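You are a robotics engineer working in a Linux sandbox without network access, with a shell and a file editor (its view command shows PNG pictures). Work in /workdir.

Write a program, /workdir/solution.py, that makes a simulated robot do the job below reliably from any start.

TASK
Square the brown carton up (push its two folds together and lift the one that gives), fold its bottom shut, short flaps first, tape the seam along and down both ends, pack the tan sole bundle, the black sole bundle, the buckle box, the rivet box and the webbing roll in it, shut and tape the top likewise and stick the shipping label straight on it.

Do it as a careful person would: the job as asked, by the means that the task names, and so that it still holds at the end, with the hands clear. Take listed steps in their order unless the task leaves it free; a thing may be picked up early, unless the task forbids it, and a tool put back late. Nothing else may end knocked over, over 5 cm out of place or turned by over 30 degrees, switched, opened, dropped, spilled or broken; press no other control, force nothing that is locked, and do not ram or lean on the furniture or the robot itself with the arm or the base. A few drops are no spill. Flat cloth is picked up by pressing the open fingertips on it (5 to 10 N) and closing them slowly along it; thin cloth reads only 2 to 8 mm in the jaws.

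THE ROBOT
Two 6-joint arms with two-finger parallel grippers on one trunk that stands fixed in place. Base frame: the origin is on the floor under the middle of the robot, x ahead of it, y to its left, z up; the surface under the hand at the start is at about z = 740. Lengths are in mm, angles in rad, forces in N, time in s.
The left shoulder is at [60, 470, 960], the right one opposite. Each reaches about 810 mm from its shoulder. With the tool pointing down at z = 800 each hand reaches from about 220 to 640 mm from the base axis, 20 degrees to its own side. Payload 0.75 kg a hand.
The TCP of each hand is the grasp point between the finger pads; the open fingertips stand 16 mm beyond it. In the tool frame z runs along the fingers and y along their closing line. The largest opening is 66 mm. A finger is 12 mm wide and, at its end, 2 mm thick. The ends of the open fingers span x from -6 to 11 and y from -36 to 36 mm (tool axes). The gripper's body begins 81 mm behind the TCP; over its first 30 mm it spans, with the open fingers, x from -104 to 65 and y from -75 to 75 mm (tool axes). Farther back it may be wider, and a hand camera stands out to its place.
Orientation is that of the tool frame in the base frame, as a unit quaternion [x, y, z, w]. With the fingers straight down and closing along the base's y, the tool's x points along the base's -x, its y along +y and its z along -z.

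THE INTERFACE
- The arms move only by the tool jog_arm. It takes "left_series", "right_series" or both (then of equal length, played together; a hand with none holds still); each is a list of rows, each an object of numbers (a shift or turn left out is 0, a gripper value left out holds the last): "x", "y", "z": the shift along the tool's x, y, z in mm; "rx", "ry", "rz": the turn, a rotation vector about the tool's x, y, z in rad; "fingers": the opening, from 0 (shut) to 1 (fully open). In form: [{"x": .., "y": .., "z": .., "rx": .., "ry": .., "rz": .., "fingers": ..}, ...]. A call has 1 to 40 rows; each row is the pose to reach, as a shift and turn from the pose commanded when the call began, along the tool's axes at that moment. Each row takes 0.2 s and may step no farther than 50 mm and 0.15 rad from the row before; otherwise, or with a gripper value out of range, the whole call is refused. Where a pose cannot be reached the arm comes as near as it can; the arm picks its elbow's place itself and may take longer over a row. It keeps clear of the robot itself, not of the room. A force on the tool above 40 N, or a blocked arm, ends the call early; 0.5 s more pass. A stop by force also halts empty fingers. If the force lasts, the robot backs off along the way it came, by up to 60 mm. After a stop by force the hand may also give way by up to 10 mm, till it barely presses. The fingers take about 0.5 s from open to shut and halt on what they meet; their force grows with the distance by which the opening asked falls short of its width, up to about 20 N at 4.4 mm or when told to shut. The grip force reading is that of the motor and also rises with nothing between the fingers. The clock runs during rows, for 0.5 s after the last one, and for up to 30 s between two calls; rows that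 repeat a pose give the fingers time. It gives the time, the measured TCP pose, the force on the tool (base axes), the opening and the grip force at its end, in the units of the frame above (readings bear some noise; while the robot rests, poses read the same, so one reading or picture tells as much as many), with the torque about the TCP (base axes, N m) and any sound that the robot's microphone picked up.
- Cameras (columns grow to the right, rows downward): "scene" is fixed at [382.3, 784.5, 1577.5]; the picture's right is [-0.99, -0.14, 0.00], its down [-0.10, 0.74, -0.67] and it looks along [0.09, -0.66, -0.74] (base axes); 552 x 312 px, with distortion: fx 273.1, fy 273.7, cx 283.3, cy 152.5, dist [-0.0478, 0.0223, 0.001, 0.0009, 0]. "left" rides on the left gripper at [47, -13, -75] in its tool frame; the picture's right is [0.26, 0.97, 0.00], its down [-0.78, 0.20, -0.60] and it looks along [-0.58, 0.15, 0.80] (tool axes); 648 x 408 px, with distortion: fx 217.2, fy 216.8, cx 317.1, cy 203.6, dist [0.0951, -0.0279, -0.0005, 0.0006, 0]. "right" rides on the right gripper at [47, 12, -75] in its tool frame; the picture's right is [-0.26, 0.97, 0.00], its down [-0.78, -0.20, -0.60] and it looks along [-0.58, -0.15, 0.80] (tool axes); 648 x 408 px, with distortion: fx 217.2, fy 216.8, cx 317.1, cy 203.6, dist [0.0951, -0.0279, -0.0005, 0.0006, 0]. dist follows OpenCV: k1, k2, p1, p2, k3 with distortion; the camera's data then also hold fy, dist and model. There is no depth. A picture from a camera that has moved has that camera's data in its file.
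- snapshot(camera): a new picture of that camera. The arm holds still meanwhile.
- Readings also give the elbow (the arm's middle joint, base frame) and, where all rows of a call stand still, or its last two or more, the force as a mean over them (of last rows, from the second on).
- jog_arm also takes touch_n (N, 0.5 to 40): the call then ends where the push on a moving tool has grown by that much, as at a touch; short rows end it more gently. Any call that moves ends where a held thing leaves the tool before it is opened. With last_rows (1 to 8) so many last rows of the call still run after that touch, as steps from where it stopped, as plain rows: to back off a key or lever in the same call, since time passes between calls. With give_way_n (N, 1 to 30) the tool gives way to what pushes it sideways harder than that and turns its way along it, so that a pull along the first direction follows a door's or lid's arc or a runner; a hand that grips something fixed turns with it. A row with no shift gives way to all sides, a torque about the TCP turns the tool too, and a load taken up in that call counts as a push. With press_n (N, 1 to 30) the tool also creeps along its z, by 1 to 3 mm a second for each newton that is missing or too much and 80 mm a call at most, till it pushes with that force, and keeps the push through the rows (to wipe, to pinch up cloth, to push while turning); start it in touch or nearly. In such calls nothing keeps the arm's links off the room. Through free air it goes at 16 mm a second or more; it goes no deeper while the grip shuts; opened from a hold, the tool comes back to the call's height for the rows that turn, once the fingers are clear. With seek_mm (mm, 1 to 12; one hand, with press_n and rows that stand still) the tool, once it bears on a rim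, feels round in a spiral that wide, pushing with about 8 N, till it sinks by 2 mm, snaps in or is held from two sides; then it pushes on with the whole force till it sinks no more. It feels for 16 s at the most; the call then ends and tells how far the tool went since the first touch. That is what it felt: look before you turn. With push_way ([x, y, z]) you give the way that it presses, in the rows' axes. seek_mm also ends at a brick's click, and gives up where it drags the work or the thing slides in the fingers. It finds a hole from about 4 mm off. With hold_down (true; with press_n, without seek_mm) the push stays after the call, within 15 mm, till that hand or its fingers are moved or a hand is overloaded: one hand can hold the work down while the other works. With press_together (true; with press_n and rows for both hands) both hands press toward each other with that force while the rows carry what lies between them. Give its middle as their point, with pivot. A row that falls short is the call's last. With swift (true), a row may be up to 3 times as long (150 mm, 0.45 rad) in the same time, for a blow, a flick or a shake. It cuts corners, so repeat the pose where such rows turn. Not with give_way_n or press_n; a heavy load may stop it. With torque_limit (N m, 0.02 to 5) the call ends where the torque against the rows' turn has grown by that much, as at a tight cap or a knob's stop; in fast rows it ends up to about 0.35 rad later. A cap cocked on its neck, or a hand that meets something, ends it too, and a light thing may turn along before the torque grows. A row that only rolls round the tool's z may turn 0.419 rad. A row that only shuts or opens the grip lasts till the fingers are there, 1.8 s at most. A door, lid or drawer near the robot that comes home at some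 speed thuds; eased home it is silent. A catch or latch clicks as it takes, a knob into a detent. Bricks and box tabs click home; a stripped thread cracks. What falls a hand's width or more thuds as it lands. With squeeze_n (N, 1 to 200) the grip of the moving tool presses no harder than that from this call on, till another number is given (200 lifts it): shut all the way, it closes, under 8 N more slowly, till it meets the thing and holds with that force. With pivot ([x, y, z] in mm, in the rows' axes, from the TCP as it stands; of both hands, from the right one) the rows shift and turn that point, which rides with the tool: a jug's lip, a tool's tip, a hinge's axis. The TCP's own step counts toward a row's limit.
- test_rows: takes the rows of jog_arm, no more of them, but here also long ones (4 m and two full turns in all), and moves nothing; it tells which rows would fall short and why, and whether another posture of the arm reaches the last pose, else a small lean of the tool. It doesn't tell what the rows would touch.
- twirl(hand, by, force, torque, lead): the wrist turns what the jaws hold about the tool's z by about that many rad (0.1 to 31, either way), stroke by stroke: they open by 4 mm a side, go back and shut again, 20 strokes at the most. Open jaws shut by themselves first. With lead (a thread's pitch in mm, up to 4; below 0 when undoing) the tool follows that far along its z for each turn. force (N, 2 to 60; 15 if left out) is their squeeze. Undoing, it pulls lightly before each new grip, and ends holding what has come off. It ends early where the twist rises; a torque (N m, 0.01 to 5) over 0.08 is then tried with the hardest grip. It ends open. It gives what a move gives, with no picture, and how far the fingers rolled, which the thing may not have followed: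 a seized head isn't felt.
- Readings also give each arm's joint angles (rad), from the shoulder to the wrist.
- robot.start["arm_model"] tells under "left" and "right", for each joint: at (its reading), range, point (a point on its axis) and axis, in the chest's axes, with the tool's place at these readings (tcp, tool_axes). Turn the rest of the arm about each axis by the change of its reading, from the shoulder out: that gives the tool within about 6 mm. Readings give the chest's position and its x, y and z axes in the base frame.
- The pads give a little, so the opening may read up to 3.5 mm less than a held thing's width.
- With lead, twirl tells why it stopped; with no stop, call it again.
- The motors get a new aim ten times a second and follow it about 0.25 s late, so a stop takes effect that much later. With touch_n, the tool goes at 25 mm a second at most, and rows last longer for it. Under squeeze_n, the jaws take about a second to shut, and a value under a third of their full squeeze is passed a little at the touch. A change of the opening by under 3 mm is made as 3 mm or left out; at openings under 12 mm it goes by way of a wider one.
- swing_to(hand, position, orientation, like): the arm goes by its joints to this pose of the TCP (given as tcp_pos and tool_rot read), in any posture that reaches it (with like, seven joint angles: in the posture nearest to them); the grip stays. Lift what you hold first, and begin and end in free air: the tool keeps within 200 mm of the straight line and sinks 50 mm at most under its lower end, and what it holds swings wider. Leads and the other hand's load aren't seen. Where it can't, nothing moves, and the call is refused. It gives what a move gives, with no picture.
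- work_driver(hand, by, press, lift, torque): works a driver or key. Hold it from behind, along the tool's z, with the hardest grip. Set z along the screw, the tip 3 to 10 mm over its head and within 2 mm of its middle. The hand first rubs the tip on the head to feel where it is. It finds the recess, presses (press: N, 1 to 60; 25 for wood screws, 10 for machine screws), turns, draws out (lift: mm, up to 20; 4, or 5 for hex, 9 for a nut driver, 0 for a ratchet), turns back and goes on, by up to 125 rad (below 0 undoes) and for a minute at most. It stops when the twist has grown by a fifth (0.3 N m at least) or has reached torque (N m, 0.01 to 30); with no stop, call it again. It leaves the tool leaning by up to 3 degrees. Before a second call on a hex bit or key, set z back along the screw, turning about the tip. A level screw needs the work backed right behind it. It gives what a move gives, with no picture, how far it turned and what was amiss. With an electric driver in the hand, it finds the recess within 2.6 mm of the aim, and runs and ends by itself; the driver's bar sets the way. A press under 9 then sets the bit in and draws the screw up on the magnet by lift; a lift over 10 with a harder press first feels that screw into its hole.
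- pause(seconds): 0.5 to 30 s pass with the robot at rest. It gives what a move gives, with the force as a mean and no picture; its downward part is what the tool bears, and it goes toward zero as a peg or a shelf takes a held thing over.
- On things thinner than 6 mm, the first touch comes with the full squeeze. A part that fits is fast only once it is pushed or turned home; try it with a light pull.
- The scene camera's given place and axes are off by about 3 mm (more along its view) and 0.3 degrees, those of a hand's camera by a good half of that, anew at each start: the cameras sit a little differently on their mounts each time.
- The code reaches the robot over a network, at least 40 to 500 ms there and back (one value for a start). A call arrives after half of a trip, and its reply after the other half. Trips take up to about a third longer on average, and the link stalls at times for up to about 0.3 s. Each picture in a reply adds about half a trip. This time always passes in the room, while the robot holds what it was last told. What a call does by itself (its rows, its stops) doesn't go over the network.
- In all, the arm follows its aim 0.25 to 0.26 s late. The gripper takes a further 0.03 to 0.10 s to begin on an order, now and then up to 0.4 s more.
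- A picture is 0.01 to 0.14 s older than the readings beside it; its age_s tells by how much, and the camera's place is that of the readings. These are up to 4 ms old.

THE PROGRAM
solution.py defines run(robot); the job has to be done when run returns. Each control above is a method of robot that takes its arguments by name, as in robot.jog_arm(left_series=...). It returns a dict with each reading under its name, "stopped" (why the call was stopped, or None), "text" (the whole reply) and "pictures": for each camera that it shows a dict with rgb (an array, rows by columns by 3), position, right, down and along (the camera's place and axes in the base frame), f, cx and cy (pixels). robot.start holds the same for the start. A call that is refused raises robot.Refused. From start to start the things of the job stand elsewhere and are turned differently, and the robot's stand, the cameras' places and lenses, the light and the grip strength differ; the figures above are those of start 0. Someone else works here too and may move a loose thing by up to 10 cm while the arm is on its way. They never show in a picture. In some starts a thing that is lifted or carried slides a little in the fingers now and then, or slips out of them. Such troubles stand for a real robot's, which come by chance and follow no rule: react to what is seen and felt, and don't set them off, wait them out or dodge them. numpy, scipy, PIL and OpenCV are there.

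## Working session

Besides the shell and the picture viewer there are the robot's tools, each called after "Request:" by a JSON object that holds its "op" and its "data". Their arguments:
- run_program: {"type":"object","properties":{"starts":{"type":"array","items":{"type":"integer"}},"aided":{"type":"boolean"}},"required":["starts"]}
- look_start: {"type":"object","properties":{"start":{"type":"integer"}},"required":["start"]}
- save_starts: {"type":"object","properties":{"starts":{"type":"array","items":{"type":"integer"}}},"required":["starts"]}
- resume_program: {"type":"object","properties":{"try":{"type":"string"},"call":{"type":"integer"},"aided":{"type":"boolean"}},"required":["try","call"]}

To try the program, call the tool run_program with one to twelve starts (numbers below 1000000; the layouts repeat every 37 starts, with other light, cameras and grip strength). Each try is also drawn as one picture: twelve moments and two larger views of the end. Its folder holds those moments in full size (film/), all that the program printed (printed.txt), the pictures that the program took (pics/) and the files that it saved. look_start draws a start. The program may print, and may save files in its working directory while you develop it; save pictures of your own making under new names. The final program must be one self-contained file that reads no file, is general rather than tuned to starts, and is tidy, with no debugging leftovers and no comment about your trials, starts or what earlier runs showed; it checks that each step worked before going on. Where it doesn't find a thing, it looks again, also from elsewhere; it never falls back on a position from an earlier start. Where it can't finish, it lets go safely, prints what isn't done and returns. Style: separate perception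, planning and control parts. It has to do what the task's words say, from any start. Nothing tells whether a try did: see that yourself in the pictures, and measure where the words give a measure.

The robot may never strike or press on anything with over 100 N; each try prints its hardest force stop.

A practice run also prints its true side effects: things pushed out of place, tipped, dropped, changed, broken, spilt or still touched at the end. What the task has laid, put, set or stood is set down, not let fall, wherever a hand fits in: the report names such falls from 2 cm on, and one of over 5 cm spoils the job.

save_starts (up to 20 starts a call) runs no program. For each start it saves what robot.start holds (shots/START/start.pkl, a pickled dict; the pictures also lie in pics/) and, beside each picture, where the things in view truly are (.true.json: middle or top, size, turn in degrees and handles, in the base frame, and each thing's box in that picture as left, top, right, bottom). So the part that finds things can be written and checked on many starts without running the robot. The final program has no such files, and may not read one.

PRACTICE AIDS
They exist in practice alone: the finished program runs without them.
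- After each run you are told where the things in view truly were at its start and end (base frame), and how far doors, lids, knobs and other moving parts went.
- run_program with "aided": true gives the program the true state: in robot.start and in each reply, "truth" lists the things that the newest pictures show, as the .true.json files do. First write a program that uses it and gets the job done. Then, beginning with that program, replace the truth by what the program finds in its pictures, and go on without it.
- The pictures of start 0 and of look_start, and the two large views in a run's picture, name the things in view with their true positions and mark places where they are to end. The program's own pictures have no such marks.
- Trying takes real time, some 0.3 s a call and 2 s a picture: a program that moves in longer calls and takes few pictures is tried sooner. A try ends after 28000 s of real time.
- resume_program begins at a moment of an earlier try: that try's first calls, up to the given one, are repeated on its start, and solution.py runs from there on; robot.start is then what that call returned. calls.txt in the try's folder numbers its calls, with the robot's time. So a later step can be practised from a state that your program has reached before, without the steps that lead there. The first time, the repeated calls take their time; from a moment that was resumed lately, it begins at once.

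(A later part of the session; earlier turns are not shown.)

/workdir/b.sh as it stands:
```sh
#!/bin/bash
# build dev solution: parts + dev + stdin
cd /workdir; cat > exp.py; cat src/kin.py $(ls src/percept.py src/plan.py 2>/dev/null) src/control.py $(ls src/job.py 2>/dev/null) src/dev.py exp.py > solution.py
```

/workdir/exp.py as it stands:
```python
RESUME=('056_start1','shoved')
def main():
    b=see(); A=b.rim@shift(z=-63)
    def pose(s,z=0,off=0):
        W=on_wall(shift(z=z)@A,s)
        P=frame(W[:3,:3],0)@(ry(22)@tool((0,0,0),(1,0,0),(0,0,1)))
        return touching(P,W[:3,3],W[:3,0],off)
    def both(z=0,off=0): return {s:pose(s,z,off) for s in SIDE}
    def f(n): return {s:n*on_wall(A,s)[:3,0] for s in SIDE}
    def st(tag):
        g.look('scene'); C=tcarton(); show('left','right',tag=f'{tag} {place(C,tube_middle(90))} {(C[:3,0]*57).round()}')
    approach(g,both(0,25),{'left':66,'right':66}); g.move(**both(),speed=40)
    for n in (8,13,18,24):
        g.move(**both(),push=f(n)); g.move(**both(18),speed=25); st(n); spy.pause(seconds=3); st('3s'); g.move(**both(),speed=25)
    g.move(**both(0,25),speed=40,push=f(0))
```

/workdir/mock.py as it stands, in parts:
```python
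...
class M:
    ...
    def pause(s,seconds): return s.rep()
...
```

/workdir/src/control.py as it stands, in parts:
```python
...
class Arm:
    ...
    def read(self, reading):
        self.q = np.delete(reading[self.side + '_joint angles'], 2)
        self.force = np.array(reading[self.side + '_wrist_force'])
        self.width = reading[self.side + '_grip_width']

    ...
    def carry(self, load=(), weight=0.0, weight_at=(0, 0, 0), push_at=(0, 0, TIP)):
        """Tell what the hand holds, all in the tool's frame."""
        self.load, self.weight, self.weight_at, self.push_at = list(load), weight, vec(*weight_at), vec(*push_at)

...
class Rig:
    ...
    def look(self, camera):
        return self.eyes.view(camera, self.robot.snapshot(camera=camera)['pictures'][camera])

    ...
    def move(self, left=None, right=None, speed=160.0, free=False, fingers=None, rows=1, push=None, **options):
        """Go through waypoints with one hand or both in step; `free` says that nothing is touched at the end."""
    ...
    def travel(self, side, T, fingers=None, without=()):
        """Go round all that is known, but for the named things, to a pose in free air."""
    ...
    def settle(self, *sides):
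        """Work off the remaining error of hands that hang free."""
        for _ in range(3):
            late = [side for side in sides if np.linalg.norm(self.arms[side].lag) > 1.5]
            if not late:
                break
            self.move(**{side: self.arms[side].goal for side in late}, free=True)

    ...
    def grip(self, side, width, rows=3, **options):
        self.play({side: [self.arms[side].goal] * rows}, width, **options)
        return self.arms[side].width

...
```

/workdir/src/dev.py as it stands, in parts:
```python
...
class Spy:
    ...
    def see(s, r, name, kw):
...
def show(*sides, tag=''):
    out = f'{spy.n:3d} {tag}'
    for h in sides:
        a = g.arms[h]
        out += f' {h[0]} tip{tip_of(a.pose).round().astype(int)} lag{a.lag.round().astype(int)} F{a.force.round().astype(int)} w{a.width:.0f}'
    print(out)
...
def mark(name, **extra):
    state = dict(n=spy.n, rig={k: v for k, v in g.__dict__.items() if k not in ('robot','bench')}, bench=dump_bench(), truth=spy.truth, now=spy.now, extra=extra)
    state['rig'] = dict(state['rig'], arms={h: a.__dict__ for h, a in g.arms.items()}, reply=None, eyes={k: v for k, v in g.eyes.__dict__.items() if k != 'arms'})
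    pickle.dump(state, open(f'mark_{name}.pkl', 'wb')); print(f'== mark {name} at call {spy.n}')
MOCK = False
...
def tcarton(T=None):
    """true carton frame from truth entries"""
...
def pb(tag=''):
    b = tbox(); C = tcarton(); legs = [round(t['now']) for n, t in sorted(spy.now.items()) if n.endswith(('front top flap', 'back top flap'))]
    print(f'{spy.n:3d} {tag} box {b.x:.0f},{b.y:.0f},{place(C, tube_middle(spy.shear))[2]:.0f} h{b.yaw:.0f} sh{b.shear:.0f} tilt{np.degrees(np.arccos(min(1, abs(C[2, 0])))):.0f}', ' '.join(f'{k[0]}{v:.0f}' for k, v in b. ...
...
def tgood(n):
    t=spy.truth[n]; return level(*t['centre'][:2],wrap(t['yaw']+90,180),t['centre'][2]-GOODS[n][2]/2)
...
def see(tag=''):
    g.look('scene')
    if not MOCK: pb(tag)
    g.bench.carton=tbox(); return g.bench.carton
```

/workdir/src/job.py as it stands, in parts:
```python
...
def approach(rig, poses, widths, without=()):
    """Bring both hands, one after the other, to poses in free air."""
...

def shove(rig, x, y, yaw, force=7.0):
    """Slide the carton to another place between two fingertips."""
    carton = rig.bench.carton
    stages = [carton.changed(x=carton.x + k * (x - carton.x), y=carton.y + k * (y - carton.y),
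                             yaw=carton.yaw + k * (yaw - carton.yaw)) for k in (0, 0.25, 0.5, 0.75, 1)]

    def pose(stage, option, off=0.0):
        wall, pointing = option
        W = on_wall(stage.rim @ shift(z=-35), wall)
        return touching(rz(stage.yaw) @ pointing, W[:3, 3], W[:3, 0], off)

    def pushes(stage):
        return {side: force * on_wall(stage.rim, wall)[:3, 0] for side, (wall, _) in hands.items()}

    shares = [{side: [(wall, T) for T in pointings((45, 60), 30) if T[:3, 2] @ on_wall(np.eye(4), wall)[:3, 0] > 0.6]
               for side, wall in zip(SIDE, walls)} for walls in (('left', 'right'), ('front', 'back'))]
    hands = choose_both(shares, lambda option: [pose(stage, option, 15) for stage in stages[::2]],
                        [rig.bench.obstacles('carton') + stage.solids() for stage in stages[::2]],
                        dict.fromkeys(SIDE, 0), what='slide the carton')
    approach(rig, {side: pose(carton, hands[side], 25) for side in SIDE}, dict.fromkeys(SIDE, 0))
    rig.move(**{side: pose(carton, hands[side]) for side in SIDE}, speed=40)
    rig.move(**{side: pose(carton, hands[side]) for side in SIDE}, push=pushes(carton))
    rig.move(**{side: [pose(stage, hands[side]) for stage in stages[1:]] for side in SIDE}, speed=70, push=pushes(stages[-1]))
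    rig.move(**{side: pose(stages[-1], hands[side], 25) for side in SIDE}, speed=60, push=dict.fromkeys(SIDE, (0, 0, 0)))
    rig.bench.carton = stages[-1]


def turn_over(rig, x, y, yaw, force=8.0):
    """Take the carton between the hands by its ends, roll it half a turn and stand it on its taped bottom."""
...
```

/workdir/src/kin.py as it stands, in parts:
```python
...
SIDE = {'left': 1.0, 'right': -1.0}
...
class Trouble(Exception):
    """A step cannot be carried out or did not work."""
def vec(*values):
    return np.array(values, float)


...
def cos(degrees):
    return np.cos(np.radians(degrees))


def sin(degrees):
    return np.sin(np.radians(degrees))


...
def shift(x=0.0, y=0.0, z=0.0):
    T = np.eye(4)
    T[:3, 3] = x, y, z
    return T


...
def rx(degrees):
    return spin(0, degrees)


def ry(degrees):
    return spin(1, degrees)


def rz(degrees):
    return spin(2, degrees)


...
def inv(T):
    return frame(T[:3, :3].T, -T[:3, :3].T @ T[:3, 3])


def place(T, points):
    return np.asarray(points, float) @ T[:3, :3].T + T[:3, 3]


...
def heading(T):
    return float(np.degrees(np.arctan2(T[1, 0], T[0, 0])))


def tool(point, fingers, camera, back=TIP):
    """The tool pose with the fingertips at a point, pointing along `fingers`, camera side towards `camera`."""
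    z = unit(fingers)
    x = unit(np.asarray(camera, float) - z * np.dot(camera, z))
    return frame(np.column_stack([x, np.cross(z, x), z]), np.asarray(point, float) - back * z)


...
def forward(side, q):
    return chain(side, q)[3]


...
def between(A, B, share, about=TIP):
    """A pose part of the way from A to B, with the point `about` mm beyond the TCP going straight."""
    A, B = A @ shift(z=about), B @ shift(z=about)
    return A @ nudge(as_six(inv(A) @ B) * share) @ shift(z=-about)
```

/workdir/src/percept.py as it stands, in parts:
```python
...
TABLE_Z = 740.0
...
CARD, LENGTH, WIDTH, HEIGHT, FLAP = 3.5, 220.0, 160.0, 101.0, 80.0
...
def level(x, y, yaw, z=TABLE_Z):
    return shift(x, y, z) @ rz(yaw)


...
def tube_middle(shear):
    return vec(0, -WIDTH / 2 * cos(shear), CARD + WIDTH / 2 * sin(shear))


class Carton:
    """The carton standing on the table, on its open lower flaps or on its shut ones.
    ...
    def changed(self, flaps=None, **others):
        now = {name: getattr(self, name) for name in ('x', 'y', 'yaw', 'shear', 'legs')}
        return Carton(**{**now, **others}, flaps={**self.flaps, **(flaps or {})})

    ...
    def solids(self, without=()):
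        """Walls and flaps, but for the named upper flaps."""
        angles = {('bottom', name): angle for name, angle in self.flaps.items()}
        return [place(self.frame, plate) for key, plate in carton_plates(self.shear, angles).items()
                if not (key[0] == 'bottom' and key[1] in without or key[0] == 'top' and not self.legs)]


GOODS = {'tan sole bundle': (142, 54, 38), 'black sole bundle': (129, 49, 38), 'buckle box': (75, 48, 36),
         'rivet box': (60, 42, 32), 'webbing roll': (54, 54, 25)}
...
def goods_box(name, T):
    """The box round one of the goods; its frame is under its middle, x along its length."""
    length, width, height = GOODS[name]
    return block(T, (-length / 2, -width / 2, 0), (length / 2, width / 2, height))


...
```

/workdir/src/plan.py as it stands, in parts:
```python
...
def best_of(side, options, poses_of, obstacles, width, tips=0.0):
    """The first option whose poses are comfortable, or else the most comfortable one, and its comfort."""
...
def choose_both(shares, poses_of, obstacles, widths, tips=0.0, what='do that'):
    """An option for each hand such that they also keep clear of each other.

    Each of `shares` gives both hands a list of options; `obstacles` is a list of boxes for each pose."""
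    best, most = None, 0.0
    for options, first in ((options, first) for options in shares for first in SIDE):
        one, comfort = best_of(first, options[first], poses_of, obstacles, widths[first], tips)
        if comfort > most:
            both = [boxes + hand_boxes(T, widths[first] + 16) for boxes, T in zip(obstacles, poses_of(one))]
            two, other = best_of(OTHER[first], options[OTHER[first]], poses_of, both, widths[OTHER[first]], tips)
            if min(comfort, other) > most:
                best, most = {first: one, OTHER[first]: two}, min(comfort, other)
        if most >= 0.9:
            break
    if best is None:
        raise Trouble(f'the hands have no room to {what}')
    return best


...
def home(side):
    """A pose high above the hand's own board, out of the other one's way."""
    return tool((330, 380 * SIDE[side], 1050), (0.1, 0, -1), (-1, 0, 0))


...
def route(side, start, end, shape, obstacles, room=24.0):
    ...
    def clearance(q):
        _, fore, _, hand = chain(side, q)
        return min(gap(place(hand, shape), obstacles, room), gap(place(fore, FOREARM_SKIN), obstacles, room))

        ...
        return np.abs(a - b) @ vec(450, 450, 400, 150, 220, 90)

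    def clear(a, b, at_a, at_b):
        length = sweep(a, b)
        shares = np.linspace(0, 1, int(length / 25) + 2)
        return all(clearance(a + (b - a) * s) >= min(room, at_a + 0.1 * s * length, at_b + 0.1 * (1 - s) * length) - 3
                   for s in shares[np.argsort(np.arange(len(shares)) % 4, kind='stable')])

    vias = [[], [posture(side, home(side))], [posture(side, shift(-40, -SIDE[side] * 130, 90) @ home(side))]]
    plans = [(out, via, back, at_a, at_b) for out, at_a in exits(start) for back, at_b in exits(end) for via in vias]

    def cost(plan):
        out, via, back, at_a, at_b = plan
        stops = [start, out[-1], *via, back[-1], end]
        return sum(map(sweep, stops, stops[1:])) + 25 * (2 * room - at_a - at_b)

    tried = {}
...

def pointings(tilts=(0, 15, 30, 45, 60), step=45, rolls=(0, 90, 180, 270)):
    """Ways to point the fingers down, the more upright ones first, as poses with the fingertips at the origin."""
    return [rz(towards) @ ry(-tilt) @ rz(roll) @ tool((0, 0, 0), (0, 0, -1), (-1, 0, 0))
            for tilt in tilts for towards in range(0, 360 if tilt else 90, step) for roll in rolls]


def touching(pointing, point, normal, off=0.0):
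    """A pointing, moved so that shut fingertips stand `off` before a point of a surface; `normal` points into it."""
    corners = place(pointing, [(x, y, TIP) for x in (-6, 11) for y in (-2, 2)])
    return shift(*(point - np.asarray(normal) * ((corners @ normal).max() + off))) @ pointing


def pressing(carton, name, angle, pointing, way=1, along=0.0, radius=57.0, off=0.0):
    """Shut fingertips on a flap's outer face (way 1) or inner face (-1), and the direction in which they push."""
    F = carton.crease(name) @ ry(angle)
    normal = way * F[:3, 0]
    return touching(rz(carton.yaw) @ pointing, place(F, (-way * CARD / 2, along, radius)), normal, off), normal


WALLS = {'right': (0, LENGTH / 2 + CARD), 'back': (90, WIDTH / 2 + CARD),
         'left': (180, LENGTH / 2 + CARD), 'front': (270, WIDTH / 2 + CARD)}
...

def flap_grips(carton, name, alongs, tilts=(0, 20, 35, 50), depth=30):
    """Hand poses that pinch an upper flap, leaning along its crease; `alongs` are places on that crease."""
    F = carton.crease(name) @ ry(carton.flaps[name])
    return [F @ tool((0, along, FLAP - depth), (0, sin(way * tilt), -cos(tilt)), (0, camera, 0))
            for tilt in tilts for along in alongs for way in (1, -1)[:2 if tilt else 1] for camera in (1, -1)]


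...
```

Request:
{"op": "resume_program", "data": {"try": "runs/056_start1", "call": 299, "aided": true}}

```text
start 1: the program ran to its end; ended at 613 s after 32 calls; force stops 0; side effects: none; picture: runs/057_start1/film.png
truly, at the start (base frame, mm): tan sole bundle middle [405.0, -250.0, 768.0], turned -87.0 degrees; brown carton inside top [395.0, 100.0, 823.0], turned -90.0 degrees; black sole bundle middle [405.0, -340.0, 768.0], turned -87.0 degrees; buckle box middle [560.0, -242.0, 767.0], turned -94.0 degrees; rivet box middle [560.0, -320.0, 765.0], turned -94.0 degrees; webbing roll middle [545.0, -403.0, 761.0], turned -90.0 degrees; shipping label middle [525.0, 460.0, 824.0], turned -90.0 degrees; brown carton right bottom flap middle [353.0, -90.0, 745.0], turned to -0.0 degrees (shut 90.0, open 0.0); brown carton back bottom flap middle [349.0, -60.0, 751.0], turned to 0.0 degrees (shut 90.0, open 0.0); brown carton back wall middle [440.0, -60.0, 751.0], turned to 178.0 degrees (shut 90.0, open 0.0); sample board middle [470.0, -325.0, 744.0], turned -90.0 degrees; brown carton left bottom flap middle [353.0, 130.0, 748.0], turned to 0.0 degrees (shut 90.0, open 0.0); brown carton front bottom flap middle [349.0, 100.0, 742.0], turned to 0.0 degrees (shut 90.0, open 0.0); brown carton back top flap middle [531.0, -60.0, 751.0], turned to 0.0 degrees (shut 90.0, open 0.0); brown carton left wall middle [440.0, 130.0, 748.0], turned to 2.0 degrees (shut 90.0, open 0.0); brown carton left top flap middle [527.0, 130.0, 748.0], turned to 0.0 degrees (shut 90.0, open 0.0)
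truly, at the end (base frame, mm): brown carton middle [282.0, -48.0, 871.0], turned -86.0 degrees; tan sole bundle middle [405.0, -250.0, 768.0], turned -87.0 degrees; brown carton inside top [364.0, -42.0, 916.0], turned -86.0 degrees; black sole bundle middle [405.0, -340.0, 768.0], turned -87.0 degrees; buckle box middle [560.0, -242.0, 767.0], turned -94.0 degrees; rivet box middle [560.0, -320.0, 765.0], turned -94.0 degrees; webbing roll middle [545.0, -403.0, 761.0], turned -90.0 degrees; shipping label middle [525.0, 460.0, 824.0], turned -90.0 degrees; brown carton left wall middle [356.0, 67.0, 871.0], turned to 88.4 degrees (shut 90.0, open 0.0); brown carton right wall middle [372.0, -156.0, 871.0], turned to 88.4 degrees (shut 90.0, open 0.0); brown carton left top flap middle [356.0, 67.0, 784.0], turned to 0.0 degrees (shut 90.0, open 0.0); brown carton right top flap middle [372.0, -156.0, 784.0], turned to 0.0 degrees (shut 90.0, open 0.0); brown carton left bottom flap middle [358.0, 26.0, 918.0], turned to 89.9 degrees (shut 90.0, open 0.0); brown carton right bottom flap middle [370.0, -116.0, 918.0], turned to 89.9 degrees (shut 90.0, open 0.0); brown carton front bottom flap middle [323.0, -45.0, 922.0], turned to 90.1 degrees (shut 90.0, open 0.0); brown carton back bottom flap middle [405.0, -44.0, 922.0], turned to 90.2 degrees (shut 90.0, open 0.0)
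truly, parts that move: brown carton right bottom flap turns from 90 (shut) to 0 (open) degrees: -0 at the start, -0 to 90 on the way, 89.9 at the end; brown carton back bottom flap turns from 90 (shut) to 0 (open) degrees: 0 at the start, 0 to 90.3 on the way, 90.2 at the end; brown carton back wall turns from 90 (shut) to 0 (open) degrees: 178 at the start, 91.6 to 178 on the way, 91.6 at the end; brown carton left bottom flap turns from 90 (shut) to 0 (open) degrees: 0 at the start, 0 to 90 on the way, 89.9 at the end; brown carton front bottom flap turns from 90 (shut) to 0 (open) degrees: 0 at the start, 0 to 90.2 on the way, 90.1 at the end; brown carton back top flap turns from 90 (shut) to 0 (open) degrees: 0 at the start, 0 to 1.8 on the way, 1.8 at the end; brown carton left wall turns from 90 (shut) to 0 (open) degrees: 2 at the start, 2 to 88.4 on the way, 88.4 at the end; brown carton left top flap turns from 90 (shut) to 0 (open) degrees: 0 at the start, 0 to 0 on the way, 0 at the end
300  box 364,-45,871 h93 sh88 tilt0 f90 l90 b90 r90 legs []
309 8 [363.9 -43.4 871.2] [  0.   0. -57.] l tip[358  71 876] lag[-1 -1  0] F[ 3  5 -2] w66 r tip[ 371 -162  877] lag[1 1 1] F[ 4 -6 -3] w66
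311 3s [363.9 -43.4 871.1] [  0.   0. -57.] l tip[358  71 876] lag[-1 -1  0] F[ 3  5 -2] w66 r tip[ 371 -162  877] lag[1 1 1] F[ 4 -6 -3] w66
315 13 [363.9 -43.4 871.1] [  0.   0. -57.] l tip[357  72 875] lag[-1 -1 -1] F[ 2 10 -3] w66 r tip[ 370 -162  876] lag[1 0 0] F[  4 -10  -3] w66
317 3s [363.9 -43.4 871.1] [  0.   0. -57.] l tip[357  72 875] lag[-1 -1 -1] F[ 2 10 -3] w66 r tip[ 370 -162  876] lag[1 0 0] F[  4 -10  -3] w66
321 18 [363.9 -43.4 871.1] [  0.   0. -57.] l tip[357  71 876] lag[-1 -1  0] F[ 1 12 -3] w66 r tip[ 370 -162  877] lag[1 1 1] F[  5 -14  -2] w66
323 3s [363.9 -43.3 871.1] [  0.   0. -57.] l tip[357  71 876] lag[-1 -1  0] F[ 1 12 -3] w66 r tip[ 370 -162  877] lag[1 1 1] F[  5 -14  -2] w66
327 24 [363.6 -43.4 871.1] [ -0.   0. -57.] l tip[357  71 875] lag[-1 -1 -1] F[ 2 18 -3] w66 r tip[ 370 -162  878] lag[0 1 2] F[  4 -20  -2] w66
329 3s [363.6 -43.3 871.1] [ -0.  -0. -57.] l tip[357  71 875] lag[-1 -1 -1] F[ 2 18 -3] w66 r tip[ 370 -162  878] lag[0 1 2] F[  4 -20  -2] w66
```

```bash
cd /workdir
./b.sh <<'E'
RESUME=('055_start1','free')
def main():
    b=see(); A=b.rim@shift(z=-63)
    def pose(s,t,cam,z=0,off=0):
        W=shift(z=z)@A@rz(0 if s=='right' else 180)@shift(-113.5,-83.5)@rz(36.3)@shift(31.5-off,9.9)
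        return W@shift(-max(11*cam,-6*cam)*sin(t))@ry(t)@tool((0,0,0),(1,0,0),(0,0,cam))
    def both(t,cam,z=0,off=0): return {s:pose(s,t,cam,z,off) for s in SIDE}
    def f(n): return {s:n*(A@rz(36.3 if s=='right' else 216.3))[:3,0] for s in SIDE}
    def st(tag):
        g.look('scene'); C=tcarton(); show('left','right',tag=f'{tag} {place(C,tube_middle(90))} {(C[:3,0]*57).round()}')
    approach(g,both(5,1,0,50),{'left':66,'right':66})
    for t in (5,22,38):
        g.move(**both(t,1,0,20)); g.move(**both(t,1),speed=40)
        g.move(**both(t,1),push=f(8)); st('on'); g.move(**both(t,1,18),speed=25); st(t); spy.pause(seconds=3); st('3s'); g.move(**both(t,1),speed=25)
        g.move(**both(t,1,0,20),speed=40,push=f(0))
E
python3 mock.py 1 2>&1| grep -i -E -A3 "trouble|row|error"
```

```text
(no output)
```

Request:
{"op": "resume_program", "data": {"try": "runs/055_start1", "call": 288, "aided": true}}

```text
start 1: the program ran to its end; ended at 548 s after 3 calls; force stops 1, the hardest at 42 N; side effects: sample black is still touched; picture: runs/058_start1/film.png
truly, at the start (base frame, mm): tan sole bundle middle [405.0, -250.0, 768.0], turned -87.0 degrees; brown carton inside top [395.0, 100.0, 823.0], turned -90.0 degrees; black sole bundle middle [405.0, -340.0, 768.0], turned -87.0 degrees; buckle box middle [560.0, -242.0, 767.0], turned -94.0 degrees; rivet box middle [560.0, -320.0, 765.0], turned -94.0 degrees; webbing roll middle [545.0, -403.0, 761.0], turned -90.0 degrees; shipping label middle [525.0, 460.0, 824.0], turned -90.0 degrees; brown carton right bottom flap middle [353.0, -90.0, 745.0], turned to -0.0 degrees (shut 90.0, open 0.0); brown carton back bottom flap middle [349.0, -60.0, 751.0], turned to 0.0 degrees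 (shut 90.0, open 0.0); brown carton back wall middle [440.0, -60.0, 751.0], turned to 178.0 degrees (shut 90.0, open 0.0); sample board middle [470.0, -325.0, 744.0], turned -90.0 degrees; brown carton left bottom flap middle [353.0, 130.0, 748.0], turned to 0.0 degrees (shut 90.0, open 0.0); brown carton front bottom flap middle [349.0, 100.0, 742.0], turned to 0.0 degrees (shut 90.0, open 0.0); brown carton back top flap middle [531.0, -60.0, 751.0], turned to 0.0 degrees (shut 90.0, open 0.0); brown carton left wall middle [440.0, 130.0, 748.0], turned to 2.0 degrees (shut 90.0, open 0.0); brown carton left top flap middle [527.0, 130.0, 748.0], turned to 0.0 degrees (shut 90.0, open 0.0)
truly, at the end (base frame, mm): brown carton middle [333.0, 34.0, 871.0], turned -134.0 degrees; tan sole bundle middle [405.0, -250.0, 768.0], turned -87.0 degrees; brown carton inside top [391.0, -23.0, 916.0], turned -134.0 degrees; black sole bundle middle [406.0, -336.0, 768.0], turned -86.0 degrees; buckle box middle [560.0, -242.0, 767.0], turned -94.0 degrees; rivet box middle [560.0, -320.0, 765.0], turned -94.0 degrees; webbing roll middle [545.0, -403.0, 761.0], turned -90.0 degrees; shipping label middle [525.0, 460.0, 824.0], turned -90.0 degrees; brown carton left wall middle [468.0, 56.0, 871.0], turned to 88.4 degrees (shut 90.0, open 0.0); brown carton right wall middle [312.0, -104.0, 871.0], turned to 88.4 degrees (shut 90.0, open 0.0); brown carton left top flap middle [468.0, 56.0, 784.0], turned to 0.0 degrees (shut 90.0, open 0.0); brown carton right bottom flap middle [341.0, -76.0, 918.0], turned to 90.0 degrees (shut 90.0, open 0.0); brown carton left bottom flap middle [439.0, 27.0, 918.0], turned to 90.0 degrees (shut 90.0, open 0.0); brown carton right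 top flap middle [312.0, -104.0, 784.0], turned to 0.0 degrees (shut 90.0, open 0.0); brown carton back wall middle [447.0, -83.0, 871.0], turned to 91.6 degrees (shut 90.0, open 0.0); brown carton back bottom flap middle [418.0, -54.0, 922.0], turned to 90.3 degrees (shut 90.0, open 0.0)
truly, parts that move: brown carton right bottom flap turns from 90 (shut) to 0 (open) degrees: -0 at the start, -0 to 90 on the way, 90 at the end; brown carton back bottom flap turns from 90 (shut) to 0 (open) degrees: 0 at the start, 0 to 90.3 on the way, 90.3 at the end; brown carton back wall turns from 90 (shut) to 0 (open) degrees: 178 at the start, 91.6 to 178 on the way, 91.6 at the end; brown carton left bottom flap turns from 90 (shut) to 0 (open) degrees: 0 at the start, 0 to 90 on the way, 90 at the end; brown carton front bottom flap turns from 90 (shut) to 0 (open) degrees: 0 at the start, 0 to 90.2 on the way, 90.2 at the end; brown carton back top flap turns from 90 (shut) to 0 (open) degrees: 0 at the start, 0 to 0 on the way, 0 at the end; brown carton left wall turns from 90 (shut) to 0 (open) degrees: 2 at the start, 2 to 88.4 on the way, 88.4 at the end; brown carton left top flap turns from 90 (shut) to 0 (open) degrees: 0 at the start, 0 to 0 on the way, 0 at the end
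289  box 390,-24,871 h46 sh88 tilt0 f90 l90 b90 r90 legs [0]
   !!291 stops so far: 1, the hardest at 42 N / stopped in row 26 (right hand): the force on the tool passed its limit at 42 N (the readings are from after the stop); the commanded pose is now the measured one
TROUBLE the right hand was stopped on its way: stopped in row 26 (right hand): the force on the tool passed its limit at 42 N (the readings are from after the stop); the commanded pose is now the measured one [1410] approach(g,both(5,1,0,50),{'left':66,'right':66})
```

```bash
cd /workdir; python3 - <<'E'
p=open('src/plan.py').read()
p=p.replace("""    vias = [[],""","""    if clearance(end) < 0:
        raise Trouble(f'the {side} hand has no room at {np.round(forward(side, end)[:3, 3])}')
    vias = [[],""")
open('src/plan.py','w').write(p)
E
sed -e 's/both(5,1,0,50)/both(12,-1,0,50)/; s/(5,22,38)/(12,25,40)/; s/both(t,1/both(t,-1/g' exp.py > /tmp/e.py; ./b.sh < /tmp/e.py; python3 mock.py 1 2>&1| grep -i -E -A3 "trouble|row|error"
```

```text
(no output)
```

Request:
{"op": "resume_program", "data": {"try": "runs/055_start1", "call": 288, "aided": true}}

```text
start 1: the program ran to its end; ended at 594 s after 35 calls; force stops 0; side effects: none; picture: runs/059_start1/film.png
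truly, at the start (base frame, mm): tan sole bundle middle [405.0, -250.0, 768.0], turned -87.0 degrees; brown carton inside top [395.0, 100.0, 823.0], turned -90.0 degrees; black sole bundle middle [405.0, -340.0, 768.0], turned -87.0 degrees; buckle box middle [560.0, -242.0, 767.0], turned -94.0 degrees; rivet box middle [560.0, -320.0, 765.0], turned -94.0 degrees; webbing roll middle [545.0, -403.0, 761.0], turned -90.0 degrees; shipping label middle [525.0, 460.0, 824.0], turned -90.0 degrees; brown carton right bottom flap middle [353.0, -90.0, 745.0], turned to -0.0 degrees (shut 90.0, open 0.0); brown carton back bottom flap middle [349.0, -60.0, 751.0], turned to 0.0 degrees (shut 90.0, open 0.0); brown carton back wall middle [440.0, -60.0, 751.0], turned to 178.0 degrees (shut 90.0, open 0.0); sample board middle [470.0, -325.0, 744.0], turned -90.0 degrees; brown carton left bottom flap middle [353.0, 130.0, 748.0], turned to 0.0 degrees (shut 90.0, open 0.0); brown carton front bottom flap middle [349.0, 100.0, 742.0], turned to 0.0 degrees (shut 90.0, open 0.0); brown carton back top flap middle [531.0, -60.0, 751.0], turned to 0.0 degrees (shut 90.0, open 0.0); brown carton left wall middle [440.0, 130.0, 748.0], turned to 2.0 degrees (shut 90.0, open 0.0); brown carton left top flap middle [527.0, 130.0, 748.0], turned to 0.0 degrees (shut 90.0, open 0.0)
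truly, at the end (base frame, mm): brown carton middle [328.0, 35.0, 871.0], turned -135.0 degrees; brown carton inside top [386.0, -23.0, 916.0], turned -135.0 degrees; black sole bundle middle [405.0, -340.0, 768.0], turned -87.0 degrees; buckle box middle [560.0, -242.0, 767.0], turned -94.0 degrees; rivet box middle [560.0, -320.0, 765.0], turned -94.0 degrees; webbing roll middle [545.0, -403.0, 761.0], turned -90.0 degrees; shipping label middle [525.0, 460.0, 824.0], turned -90.0 degrees; brown carton left wall middle [463.0, 55.0, 871.0], turned to 88.6 degrees (shut 90.0, open 0.0); brown carton right wall middle [305.0, -104.0, 871.0], turned to 88.6 degrees (shut 90.0, open 0.0); brown carton left bottom flap middle [434.0, 27.0, 918.0], turned to 89.9 degrees (shut 90.0, open 0.0); brown carton right bottom flap middle [335.0, -75.0, 918.0], turned to 89.9 degrees (shut 90.0, open 0.0); brown carton left top flap middle [463.0, 55.0, 784.0], turned to 0.0 degrees (shut 90.0, open 0.0); brown carton back wall middle [441.0, -83.0, 871.0], turned to 91.4 degrees (shut 90.0, open 0.0); brown carton right top flap middle [305.0, -103.0, 784.0], turned to 0.0 degrees (shut 90.0, open 0.0); brown carton back bottom flap middle [412.0, -55.0, 922.0], turned to 90.2 degrees (shut 90.0, open 0.0); brown carton front bottom flap middle [356.0, 6.0, 922.0], turned to 90.2 degrees (shut 90.0, open 0.0)
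truly, parts that move: brown carton right bottom flap turns from 90 (shut) to 0 (open) degrees: -0 at the start, -0 to 90 on the way, 89.9 at the end; brown carton back bottom flap turns from 90 (shut) to 0 (open) degrees: 0 at the start, 0 to 90.3 on the way, 90.2 at the end; brown carton back wall turns from 90 (shut) to 0 (open) degrees: 178 at the start, 91.4 to 178 on the way, 91.4 at the end; brown carton left bottom flap turns from 90 (shut) to 0 (open) degrees: 0 at the start, 0 to 90 on the way, 89.9 at the end; brown carton front bottom flap turns from 90 (shut) to 0 (open) degrees: 0 at the start, 0 to 90.2 on the way, 90.2 at the end; brown carton back top flap turns from 90 (shut) to 0 (open) degrees: 0 at the start, 0 to 0 on the way, 0 at the end; brown carton left wall turns from 90 (shut) to 0 (open) degrees: 2 at the start, 2 to 88.6 on the way, 88.6 at the end; brown carton left top flap turns from 90 (shut) to 0 (open) degrees: 0 at the start, 0 to 0 on the way, 0 at the end
289  box 390,-24,871 h46 sh88 tilt0 f90 l90 b90 r90 legs [0]
297 on [392.7 -22.5 871.5] [  0.   0. -57.] l tip[417  84 857] lag[ 2  0 -1] F[-2  8  2] w66 r tip[ 365 -131  858] lag[0 2 0] F[-4 -8  1] w66
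299 12 [390.8 -22.2 887.5] [ -0.  -0. -57.] l tip[416  84 873] lag[ 1  0 -3] F[ 6  4 -4] w66 r tip[ 363 -130  875] lag[-3  2 -1] F[ 1 -6 -4] w66
301 3s [390.4 -22.2 888.1] [ -0.  -0. -57.] l tip[416  84 873] lag[ 1  0 -3] F[ 6  4 -4] w66 r tip[ 363 -130  875] lag[-3  2 -1] F[ 1 -6 -4] w66
307 on [393.2 -23.6 871.5] [ -0.   0. -57.] l tip[417  84 858] lag[ 2 -1  0] F[-2  8  0] w66 r tip[ 366 -133  857] lag[ 1  1 -1] F[-4 -7  2] w66
309 25 [391.9 -23.  888.2] [ -1.  -1. -57.] l tip[416  84 875] lag[ 1 -1 -1] F[ 2  6 -4] w66 r tip[ 365 -133  875] lag[ 0  1 -1] F[-1 -6 -5] w66
311 3s [392.3 -23.1 888.9] [ -0.  -0. -57.] l tip[416  84 875] lag[ 1 -1 -1] F[ 2  6 -4] w66 r tip[ 365 -133  875] lag[ 0  1 -1] F[-1 -6 -5] w66
317 on [391.5 -22.7 871.1] [ -0.   0. -57.] l tip[416  85 859] lag[ 1 -1  1] F[-2  8  1] w66 r tip[ 364 -132  858] lag[-1  3  0] F[-4 -7  1] w66
319 40 [389.6 -22.4 887.6] [ -0.  -0. -57.] l tip[414  85 874] lag[-1 -1 -2] F[ 1  6 -4] w66 r tip[ 361 -132  874] lag[-4  3 -2] F[-2 -6 -3] w66
321 3s [389.8 -22.1 889.1] [  0.  -1. -57.] l tip[414  85 874] lag[-1 -1 -2] F[ 1  6 -4] w66 r tip[ 361 -132  874] lag[-4  3 -2] F[-2 -6 -3] w66
```

```bash
cd /workdir
python3 - <<'E'
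p=open('src/job.py').read()
p=p[:p.index("def shove(")]+'''def turn_over(rig, goal, force=8.0):
    """Take the carton between the hands by two opposite corners, roll it half a turn and stand it on its taped bottom."""
    carton = rig.bench.carton
    start = carton.rim @ shift(z=-63) @ rz(DIAGONAL)
    end = level(goal.x, goal.y, goal.yaw - DIAGONAL, TABLE_Z + 63 + CARD / 2)
    high = [level(*A[:2, 3], heading(A), 935) for A in (start, end)]
    stages = [(start, 0), (high[0], 0)] + [(between(*high, k ** 2 / 36, 0), 30 * k) for k in range(1, 7)] + [(end, 180)]
    body = [place(inv(start), plate) for plate in carton.solids()]

    def pose(stage, option, off=0.0):
        (A, roll), (side, way, camera, tilts, swivel) = stage, option
        return A @ rx(way * roll) @ straddle(side, carton.shear, np.interp(roll, (0, 180), tilts), camera, swivel, off)

    def both(stages, off=0.0):
        return {side: [pose(stage, hands[side], off) for stage in stages] for side in SIDE}

    def pushes(stage):
        return {side: -SIDE[side] * force * stage[0][:3, 0] + vec(0, 0, 0.6) for side in SIDE}

    shares = [{side: [(side, way, camera, tilts, swivel) for swivel in (0, -8, 8) for camera in (1, -1)
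                      for tilts in ((25, -35), (15, -40), (35, -40), (35, -30))] for side in SIDE} for way in (1, -1)]
    obstacles = [rig.bench.obstacles('carton') + [place(A @ rx(roll), plate) for plate in body] * (roll % 180 == 0)
                 for A, roll in stages]
    hands = choose_both(shares, lambda option: [pose(stage, option, 18) for stage in stages], obstacles,
                        dict.fromkeys(SIDE, 66), what='turn the carton over')
    print(hands)
    approach(rig, {side: pose(stages[0], hands[side], 30) for side in SIDE}, dict.fromkeys(SIDE, 66))
    rig.move(**both(stages[:1]), speed=40)
    rig.move(**both(stages[:1]), push=pushes(stages[0])); show('left','right')
    for k in (1,3,5,7):
        rig.move(**both(stages[max(1,k-1):k+1]), speed=100, push=pushes(stages[k])); show('left','right'); rig.look('scene'); C=tcarton(); print(place(C,tube_middle(90)).round(),(C[:3,0]*57).round())
    rig.move(**both([(shift(z=12) @ end, 180)]), speed=80); rig.look('scene'); C=tcarton(); print(place(C,tube_middle(90)).round(),(C[:3,0]*57).round())
    rig.move(**both([(shift(z=-2) @ end, 180)]), speed=25); show('left','right')
    rig.move(**both(stages[-1:], 30), speed=60, push=dict.fromkeys(SIDE, (0, 0, 0)))
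    rig.bench.carton = goal
'''
open('src/job.py','w').write(p)
p=open('src/plan.py').read()
a=p.index("WALLS = {"); b=p.index("def flap_grips")
p=p[:a]+'''DIAGONAL = np.degrees(np.arctan2(WIDTH + 2 * CARD, LENGTH + 2 * CARD))


def straddle(side, shear, tilt, camera, swivel, off=0.0):
    """An open hand with a pad on either side of an upright corner, in a frame whose x runs along the carton's diagonal."""
    corner = (LENGTH / 2 + CARD + WIDTH / 2 * cos(shear), WIDTH / 2 + CARD, 0)
    wall = 2 * (DIAGONAL + swivel)
    return (rz(90 + 90 * SIDE[side] - DIAGONAL) @ shift(*np.negative(corner)) @ rz(DIAGONAL + swivel)
            @ shift(33 * sin(wall) - off - max(11 * camera * sin(tilt), -6 * camera * sin(tilt)), 33 * cos(wall))
            @ ry(tilt) @ tool((0, 0, 0), (1, 0, 0), (0, 0, camera)))


'''+p[b:]
open('src/plan.py','w').write(p)
E
./b.sh <<'E'
RESUME=('055_start1','free')
def main():
    see(); turn_over(g,Carton(380,-45,92,legs=False)); see('flipped'); mark('flipped')
E
time python3 mock.py 1 2>&1| tail -30
```

```text
{'left': ('left', -1, 1, (35, -40), 0), 'right': ('right', -1, 1, (35, -40), -8)}
293  l tip[412  97 858] lag[0 0 0] F[0 0 0] w66 r tip[ 354 -134  858] lag[0 0 0] F[0 0 0] w66
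294  l tip[412  97 935] lag[0 0 0] F[0 0 0] w66 r tip[ 354 -134  935] lag[0 0 0] F[0 0 0] w66
[392. -23. 871.] [  0.  -0. -57.]
296  l tip[411  89 945] lag[0 0 0] F[0 0 0] w66 r tip[ 356 -132  921] lag[0 0 0] F[0 0 0] w66
[392. -23. 871.] [  0.  -0. -57.]
298  l tip[415  78 945] lag[0 0 0] F[0 0 0] w66 r tip[ 352 -140  921] lag[0 0 0] F[0 0 0] w66
[392. -23. 871.] [  0.  -0. -57.]
300  l tip[436  56 935] lag[0 0 0] F[0 0 0] w66 r tip[ 327 -150  935] lag[0 0 0] F[0 0 0] w66
[392. -23. 871.] [  0.  -0. -57.]
[392. -23. 871.] [  0.  -0. -57.]
304  l tip[436  56 803] lag[0 0 0] F[0 0 0] w66 r tip[ 327 -150  803] lag[0 0 0] F[0 0 0] w66
== mark flipped at call 306
real	0m2.150s
user	0m2.152s
sys	0m0.110s
```

Request:
{"op": "resume_program", "data": {"try": "runs/055_start1", "call": 288, "aided": true}}

```text
start 1: the program ran to its end; ended at 572 s after 21 calls; force stops 0; side effects: none; picture: runs/060_start1/film.png
truly, at the start (base frame, mm): tan sole bundle middle [405.0, -250.0, 768.0], turned -87.0 degrees; brown carton inside top [395.0, 100.0, 823.0], turned -90.0 degrees; black sole bundle middle [405.0, -340.0, 768.0], turned -87.0 degrees; buckle box middle [560.0, -242.0, 767.0], turned -94.0 degrees; rivet box middle [560.0, -320.0, 765.0], turned -94.0 degrees; webbing roll middle [545.0, -403.0, 761.0], turned -90.0 degrees; shipping label middle [525.0, 460.0, 824.0], turned -90.0 degrees; brown carton right bottom flap middle [353.0, -90.0, 745.0], turned to -0.0 degrees (shut 90.0, open 0.0); brown carton back bottom flap middle [349.0, -60.0, 751.0], turned to 0.0 degrees (shut 90.0, open 0.0); brown carton back wall middle [440.0, -60.0, 751.0], turned to 178.0 degrees (shut 90.0, open 0.0); sample board middle [470.0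, -325.0, 744.0], turned -90.0 degrees; brown carton left bottom flap middle [353.0, 130.0, 748.0], turned to 0.0 degrees (shut 90.0, open 0.0); brown carton front bottom flap middle [349.0, 100.0, 742.0], turned to 0.0 degrees (shut 90.0, open 0.0); brown carton back top flap middle [531.0, -60.0, 751.0], turned to 0.0 degrees (shut 90.0, open 0.0); brown carton left wall middle [440.0, 130.0, 748.0], turned to 2.0 degrees (shut 90.0, open 0.0); brown carton left top flap middle [527.0, 130.0, 748.0], turned to 0.0 degrees (shut 90.0, open 0.0)
truly, at the end (base frame, mm): brown carton middle [457.0, -40.0, 792.0], turned -85.0 degrees; tan sole bundle middle [405.0, -250.0, 768.0], turned -87.0 degrees; black sole bundle middle [405.0, -340.0, 768.0], turned -87.0 degrees; buckle box middle [560.0, -242.0, 767.0], turned -94.0 degrees; rivet box middle [560.0, -320.0, 765.0], turned -94.0 degrees; webbing roll middle [545.0, -403.0, 761.0], turned -90.0 degrees; shipping label middle [525.0, 460.0, 824.0], turned -90.0 degrees; brown carton right wall middle [385.0, -160.0, 792.0], turned to 88.5 degrees (shut 90.0, open 0.0); brown carton left wall middle [367.0, 63.0, 792.0], turned to 88.5 degrees (shut 90.0, open 0.0); brown carton right top flap middle [385.0, -160.0, 880.0], turned to 0.0 degrees (shut 90.0, open 0.0); brown carton left top flap middle [367.0, 63.0, 880.0], turned to -0.0 degrees (shut 90.0, open 0.0); brown carton right bottom flap middle [381.0, -120.0, 746.0], turned to 89.9 degrees (shut 90.0, open 0.0); brown carton back wall middle [295.0, -57.0, 792.0], turned to 91.5 degrees (shut 90.0, open 0.0); brown carton left bottom flap middle [371.0, 22.0, 746.0], turned to 89.9 degrees (shut 90.0, open 0.0); brown carton front top flap middle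 [457.0, -40.0, 884.0], turned to 0.1 degrees (shut 90.0, open 0.0); brown carton back top flap middle [295.0, -57.0, 884.0], turned to 0.9 degrees (shut 90.0, open 0.0)
truly, parts that move: brown carton right bottom flap turns from 90 (shut) to 0 (open) degrees: -0 at the start, -0 to 90 on the way, 89.9 at the end; brown carton back bottom flap turns from 90 (shut) to 0 (open) degrees: 0 at the start, 0 to 90.3 on the way, 90.3 at the end; brown carton back wall turns from 90 (shut) to 0 (open) degrees: 178 at the start, 91.5 to 178 on the way, 91.5 at the end; brown carton left bottom flap turns from 90 (shut) to 0 (open) degrees: 0 at the start, 0 to 90 on the way, 89.9 at the end; brown carton front bottom flap turns from 90 (shut) to 0 (open) degrees: 0 at the start, 0 to 90.2 on the way, 90.2 at the end; brown carton back top flap turns from 90 (shut) to 0 (open) degrees: 0 at the start, 0 to 0.9 on the way, 0.9 at the end; brown carton left wall turns from 90 (shut) to 0 (open) degrees: 2 at the start, 2 to 88.5 on the way, 88.5 at the end; brown carton left top flap turns from 90 (shut) to 0 (open) degrees: 0 at the start, 0 to 0 on the way, -0 at the end
289  box 390,-24,871 h46 sh88 tilt0 f90 l90 b90 r90 legs [0]
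{'left': ('left', -1, 1, (35, -40), 0), 'right': ('right', -1, 1, (15, -40), -8)}
296  l tip[416  87 862] lag[-1 -3  4] F[-2  7  1] w66 r tip[ 359 -135  859] lag[1 1 1] F[-3 -7  2] w66
297  l tip[414  88 937] lag[-3 -3  2] F[ 1  5 -4] w66 r tip[ 356 -134  937] lag[-3  3  2] F[-3 -6 -4] w66
[389. -23. 948.] [ -0.  -1. -57.]
299  l tip[410  80 949] lag[-6 -4  4] F[-3  6  2] w66 r tip[ 359 -135  920] lag[-2  1 -1] F[-3 -4  2] w66
[376. -25. 944.] [ 49.  -8. -28.]
301  l tip[413  70 949] lag[-5 -5  5] F[-4  6  1] w66 r tip[ 357 -144  921] lag[2 1 0] F[-3 -4 -4] w66
[374. -31. 934.] [ 47. -17.  28.]
303  l tip[428  50 937] lag[-7 -6  2] F[10  0  0] w66 r tip[ 332 -151  938] lag[ 4 -1  3] F[ 2 -2 -2] w66
[378. -47. 926.] [ 1. -0. 57.]
[377. -46. 808.] [-0. -1. 57.]
307  l tip[428  51 807] lag[-8 -5  4] F[-2 11  0] w66 r tip[ 329 -150  806] lag[2 1 3] F[-5 -9  5] w66
309 flipped box 376,-49,793 h95 sh92 tilt0 f1 l-0 b0 r0 legs [1, 0]
== mark flipped at call 309
```

```bash
cd /workdir
cat >> src/job.py <<'E'


def bend(rig, names, angle, force, alongs=(0,)):
    """Push two opposite flaps to an angle, each with a pair of shut fingertips, and hold them until the creases have set."""
    carton = rig.bench.carton
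    way = np.sign(angle - carton.flaps[names[0]])
    stages = [carton.changed({name: carton.flaps[name] + k * (angle - carton.flaps[name]) for name in names})
              for k in np.linspace(0, 1, 5)]

    def pose(stage, option, off=0.0):
        name, along, pointing = option
        return pressing(stage, name, stage.flaps[name], pointing, way, along, off=off)

    def both(stages, off=0.0):
        return {side: [pose(stage, hands[side], off)[0] for stage in stages] for side in SIDE}

    shares = [{side: [(name, along, T) for T in pointings((15, 30, 45))] for side, name in zip(SIDE, order)}
              for along in alongs for order in (names, names[::-1])]
    hands = choose_both(shares, lambda option: [pose(stage, option, 10)[0] for stage in stages[::2]],
                        [rig.bench.obstacles('carton') + stage.solids() for stage in stages[::2]],
                        dict.fromkeys(SIDE, 0), what='bend the flaps')
    print({s:(h[0],h[1],h[2][:3,2],h[2][:3,0]) for s,h in hands.items()})
    approach(rig, {side: pose(carton, hands[side], 16)[0] for side in SIDE}, dict.fromkeys(SIDE, 0))
    rig.move(**both(stages[:1]), speed=40)
    rig.move(**both(stages[1:]), speed=60, push={side: force * pose(stages[-1], hands[side])[1] for side in SIDE}); show('left','right')
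    rig.robot.pause(seconds=2.5); rig.look('scene'); MOCK or pb('held')
    rig.move(**both(stages[3:0:-1], 8), speed=90, push=dict.fromkeys(SIDE, (0, 0, 0)))
    rig.bench.carton = carton.changed(dict.fromkeys(names, 0.58 * angle))


def pack(rig, name):
    """Take one of the goods with the right hand and set it down in its place in the carton."""
    bench, arm = rig.bench, rig.arms['right']
    length, width, height = GOODS[name]
    lying = bench.goods[name]
    x, y, z = SLOTS[name]
    slot = level(bench.carton.x, bench.carton.y, bench.carton.yaw, TABLE_Z + 2 * CARD) @ shift(x, y, z)
    turns = (0, 180) if length > width else range(0, 360, 30)

    def poses(option):
        turn, lean, roll = option
        grip = shift(z=height - 18) @ ry(-lean) @ tool((0, 0, 0), (0, 0, -1), (-1, 0, 0))
        inner = shift(y=-np.sign(y) * width / 2)
        return grip, lying @ rz(turn) @ grip, slot @ inner @ rx(np.sign(y) * roll) @ inv(inner) @ grip

    def checked(option):
        _, take, put = poses(option)
        return [put, shift(z=60) @ put, shift(z=120) @ put, take, shift(z=60) @ take]

    options = [(turn, lean, roll) for roll in (4, 8, 12) for lean in (10, 15, 5, 20, 0, 27, 35) for turn in turns]
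    option, comfort = best_of('right', options, checked, bench.obstacles(name), width + 10, 8)
    print(name, option, comfort)
    grip, take, put = poses(option)
    rig.travel('right', shift(z=50) @ take, 66); rig.settle('right'); rig.look('right')
    rig.move(right=take, speed=60, free=True); show('right')
    print(rig.grip('right', 0))
    arm.carry([goods_box(name, inv(grip))], 2.0, place(inv(grip), (0, 0, height / 2)))
    del bench.goods[name]
    rig.move(right=shift(z=50) @ take, speed=80, free=True); show('right')
    rig.travel('right', shift(z=150) @ put); rig.settle('right'); rig.look('right')
    rig.move(right=shift(z=15) @ put, speed=100, free=True); show('right')
    rig.move(right=put, speed=30); show('right')
    arm.carry()
    rig.grip('right', width + 9)
    bench.goods[name] = slot
    rig.move(right=shift(z=130) @ put, free=True); rig.look('right')
    if not MOCK: print(inv(slot)@tgood(name)[:,3], spy.truth[name]['yaw']+90-bench.carton.yaw, spy.truth[name].get('tilt'))
E
cat >> src/plan.py <<'E'


SLOTS = {'tan sole bundle': (22, 35, 0), 'black sole bundle': (22, -33, 0), 'buckle box': (35, 35, 38),
         'rivet box': (56, -33, 38), 'webbing roll': (-9, -33, 38)}
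E
./b.sh <<'E'
RESUME=('060_start1','flipped')
def main():
    see(); bend(g,('front','back'),-88,6); g.travel('left',home('left')); see('splayed'); mark('splayed')
    for n in GOODS: pack(g,n); see()
    mark('packed')
E
time python3 mock.py 1 2>&1| grep -v "r tip\|^0.0"
```

```text
{'left': ('front', 0, array([-0.4,  0.4, -0.9]), array([ 0.6, -0.6, -0.5])), 'right': ('back', 0, array([ 0.7,  0. , -0.7]), array([0., 1., 0.]))}
TROUBLE the left hand has no room at [324. -49. 913.] [1451] see(); bend(g,('front','back'),-88,6); g.travel('left',home('left')); see('splayed'); mark('splayed')
real	0m1.239s
user	0m1.167s
sys	0m0.119s
```

```bash
cd /workdir; python3 - <<'E'
p=open('src/plan.py').read()
p=p.replace("""    return shift(*(point - np.asarray(normal) * ((corners @ normal).max() + off))) @ pointing
""","""    depth = corners @ normal
    leading = np.average(corners, axis=0, weights=np.exp(depth / 2))
    return shift(*(point - leading - normal * (depth.max() - leading @ normal + off))) @ pointing
""").replace("radius=57.0","radius=60.0")
p=p.replace("""def pointings(tilts=(0, 15, 30, 45, 60), step=45, rolls=(0, 90, 180, 270)):""","""def pointings(tilts):""").replace("for tilt in tilts for towards in range(0, 360 if tilt else 90, step) for roll in rolls]","for tilt in tilts for towards in range(0, 360, 30) for roll in range(0, 360, 45)]")
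p=p.replace("""        raise Trouble(f'the hands have no room to {what}')
""","""        raise Trouble(f'the hands have no room to {what}')
    print(what, 'comfort', round(most, 2))
""")
open('src/plan.py','w').write(p)
p=open('src/job.py').read()
p=p.replace("pose(stage, option, 10)[0] for stage in stages[::2]","pose(stage, option, 13)[0] for stage in stages[::2]").replace("pose(carton, hands[side], 16)[0]","pose(carton, hands[side], 13)[0]")
open('src/job.py','w').write(p)
E
./b.sh < <(cat exp.py.keep 2>/dev/null || cat exp.py) 2>/dev/null; cat exp.py | head -3
```

```text
(no output)
```

```bash
cd /workdir; cat > rb.sh <<'E'
#!/bin/bash
cd /workdir; cat src/kin.py src/percept.py src/plan.py src/control.py src/job.py src/dev.py exp.py > solution.py
E
chmod +x rb.sh; ./b.sh <<'E'
RESUME=('060_start1','flipped')
def main():
    see(); bend(g,('front','back'),-88,6); g.travel('left',home('left')); see('splayed'); mark('splayed')
    for n in GOODS: pack(g,n); see()
    mark('packed')
E
time python3 mock.py 1 2>&1| grep -v "r tip\|^0.0"
```

```text
bend the flaps comfort 0.36
{'left': ('front', 0, array([-0.4,  0.2, -0.9]), array([ 0.2, -0.9, -0.4])), 'right': ('back', 0, array([ 0.7,  0. , -0.7]), array([0., 1., 0.]))}
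== mark splayed at call 319
tan sole bundle (0, 15, 12) 0.44618956363568013
black sole bundle None 0.0
Traceback (most recent call last):
  File "/workdir/mock.py", line 31, in <module>
    os.chdir('/tmp'); ns['run'](m)
                      ~~~~~~~~~^^^
  File "/workdir/solution.py", line 1386, in run
    try: main()
         ~~~~^^
  File "/workdir/solution.py", line 1455, in main
    for n in GOODS: pack(g,n); see()
                    ~~~~^^^^^
  File "/workdir/solution.py", line 1312, in pack
    grip, take, put = poses(option)
                      ~~~~~^^^^^^^^
  File "/workdir/solution.py", line 1300, in poses
    turn, lean, roll = option
    ^^^^^^^^^^^^^^^^
TypeError: cannot unpack non-iterable NoneType object
real	0m4.511s
user	0m4.592s
sys	0m0.093s
```

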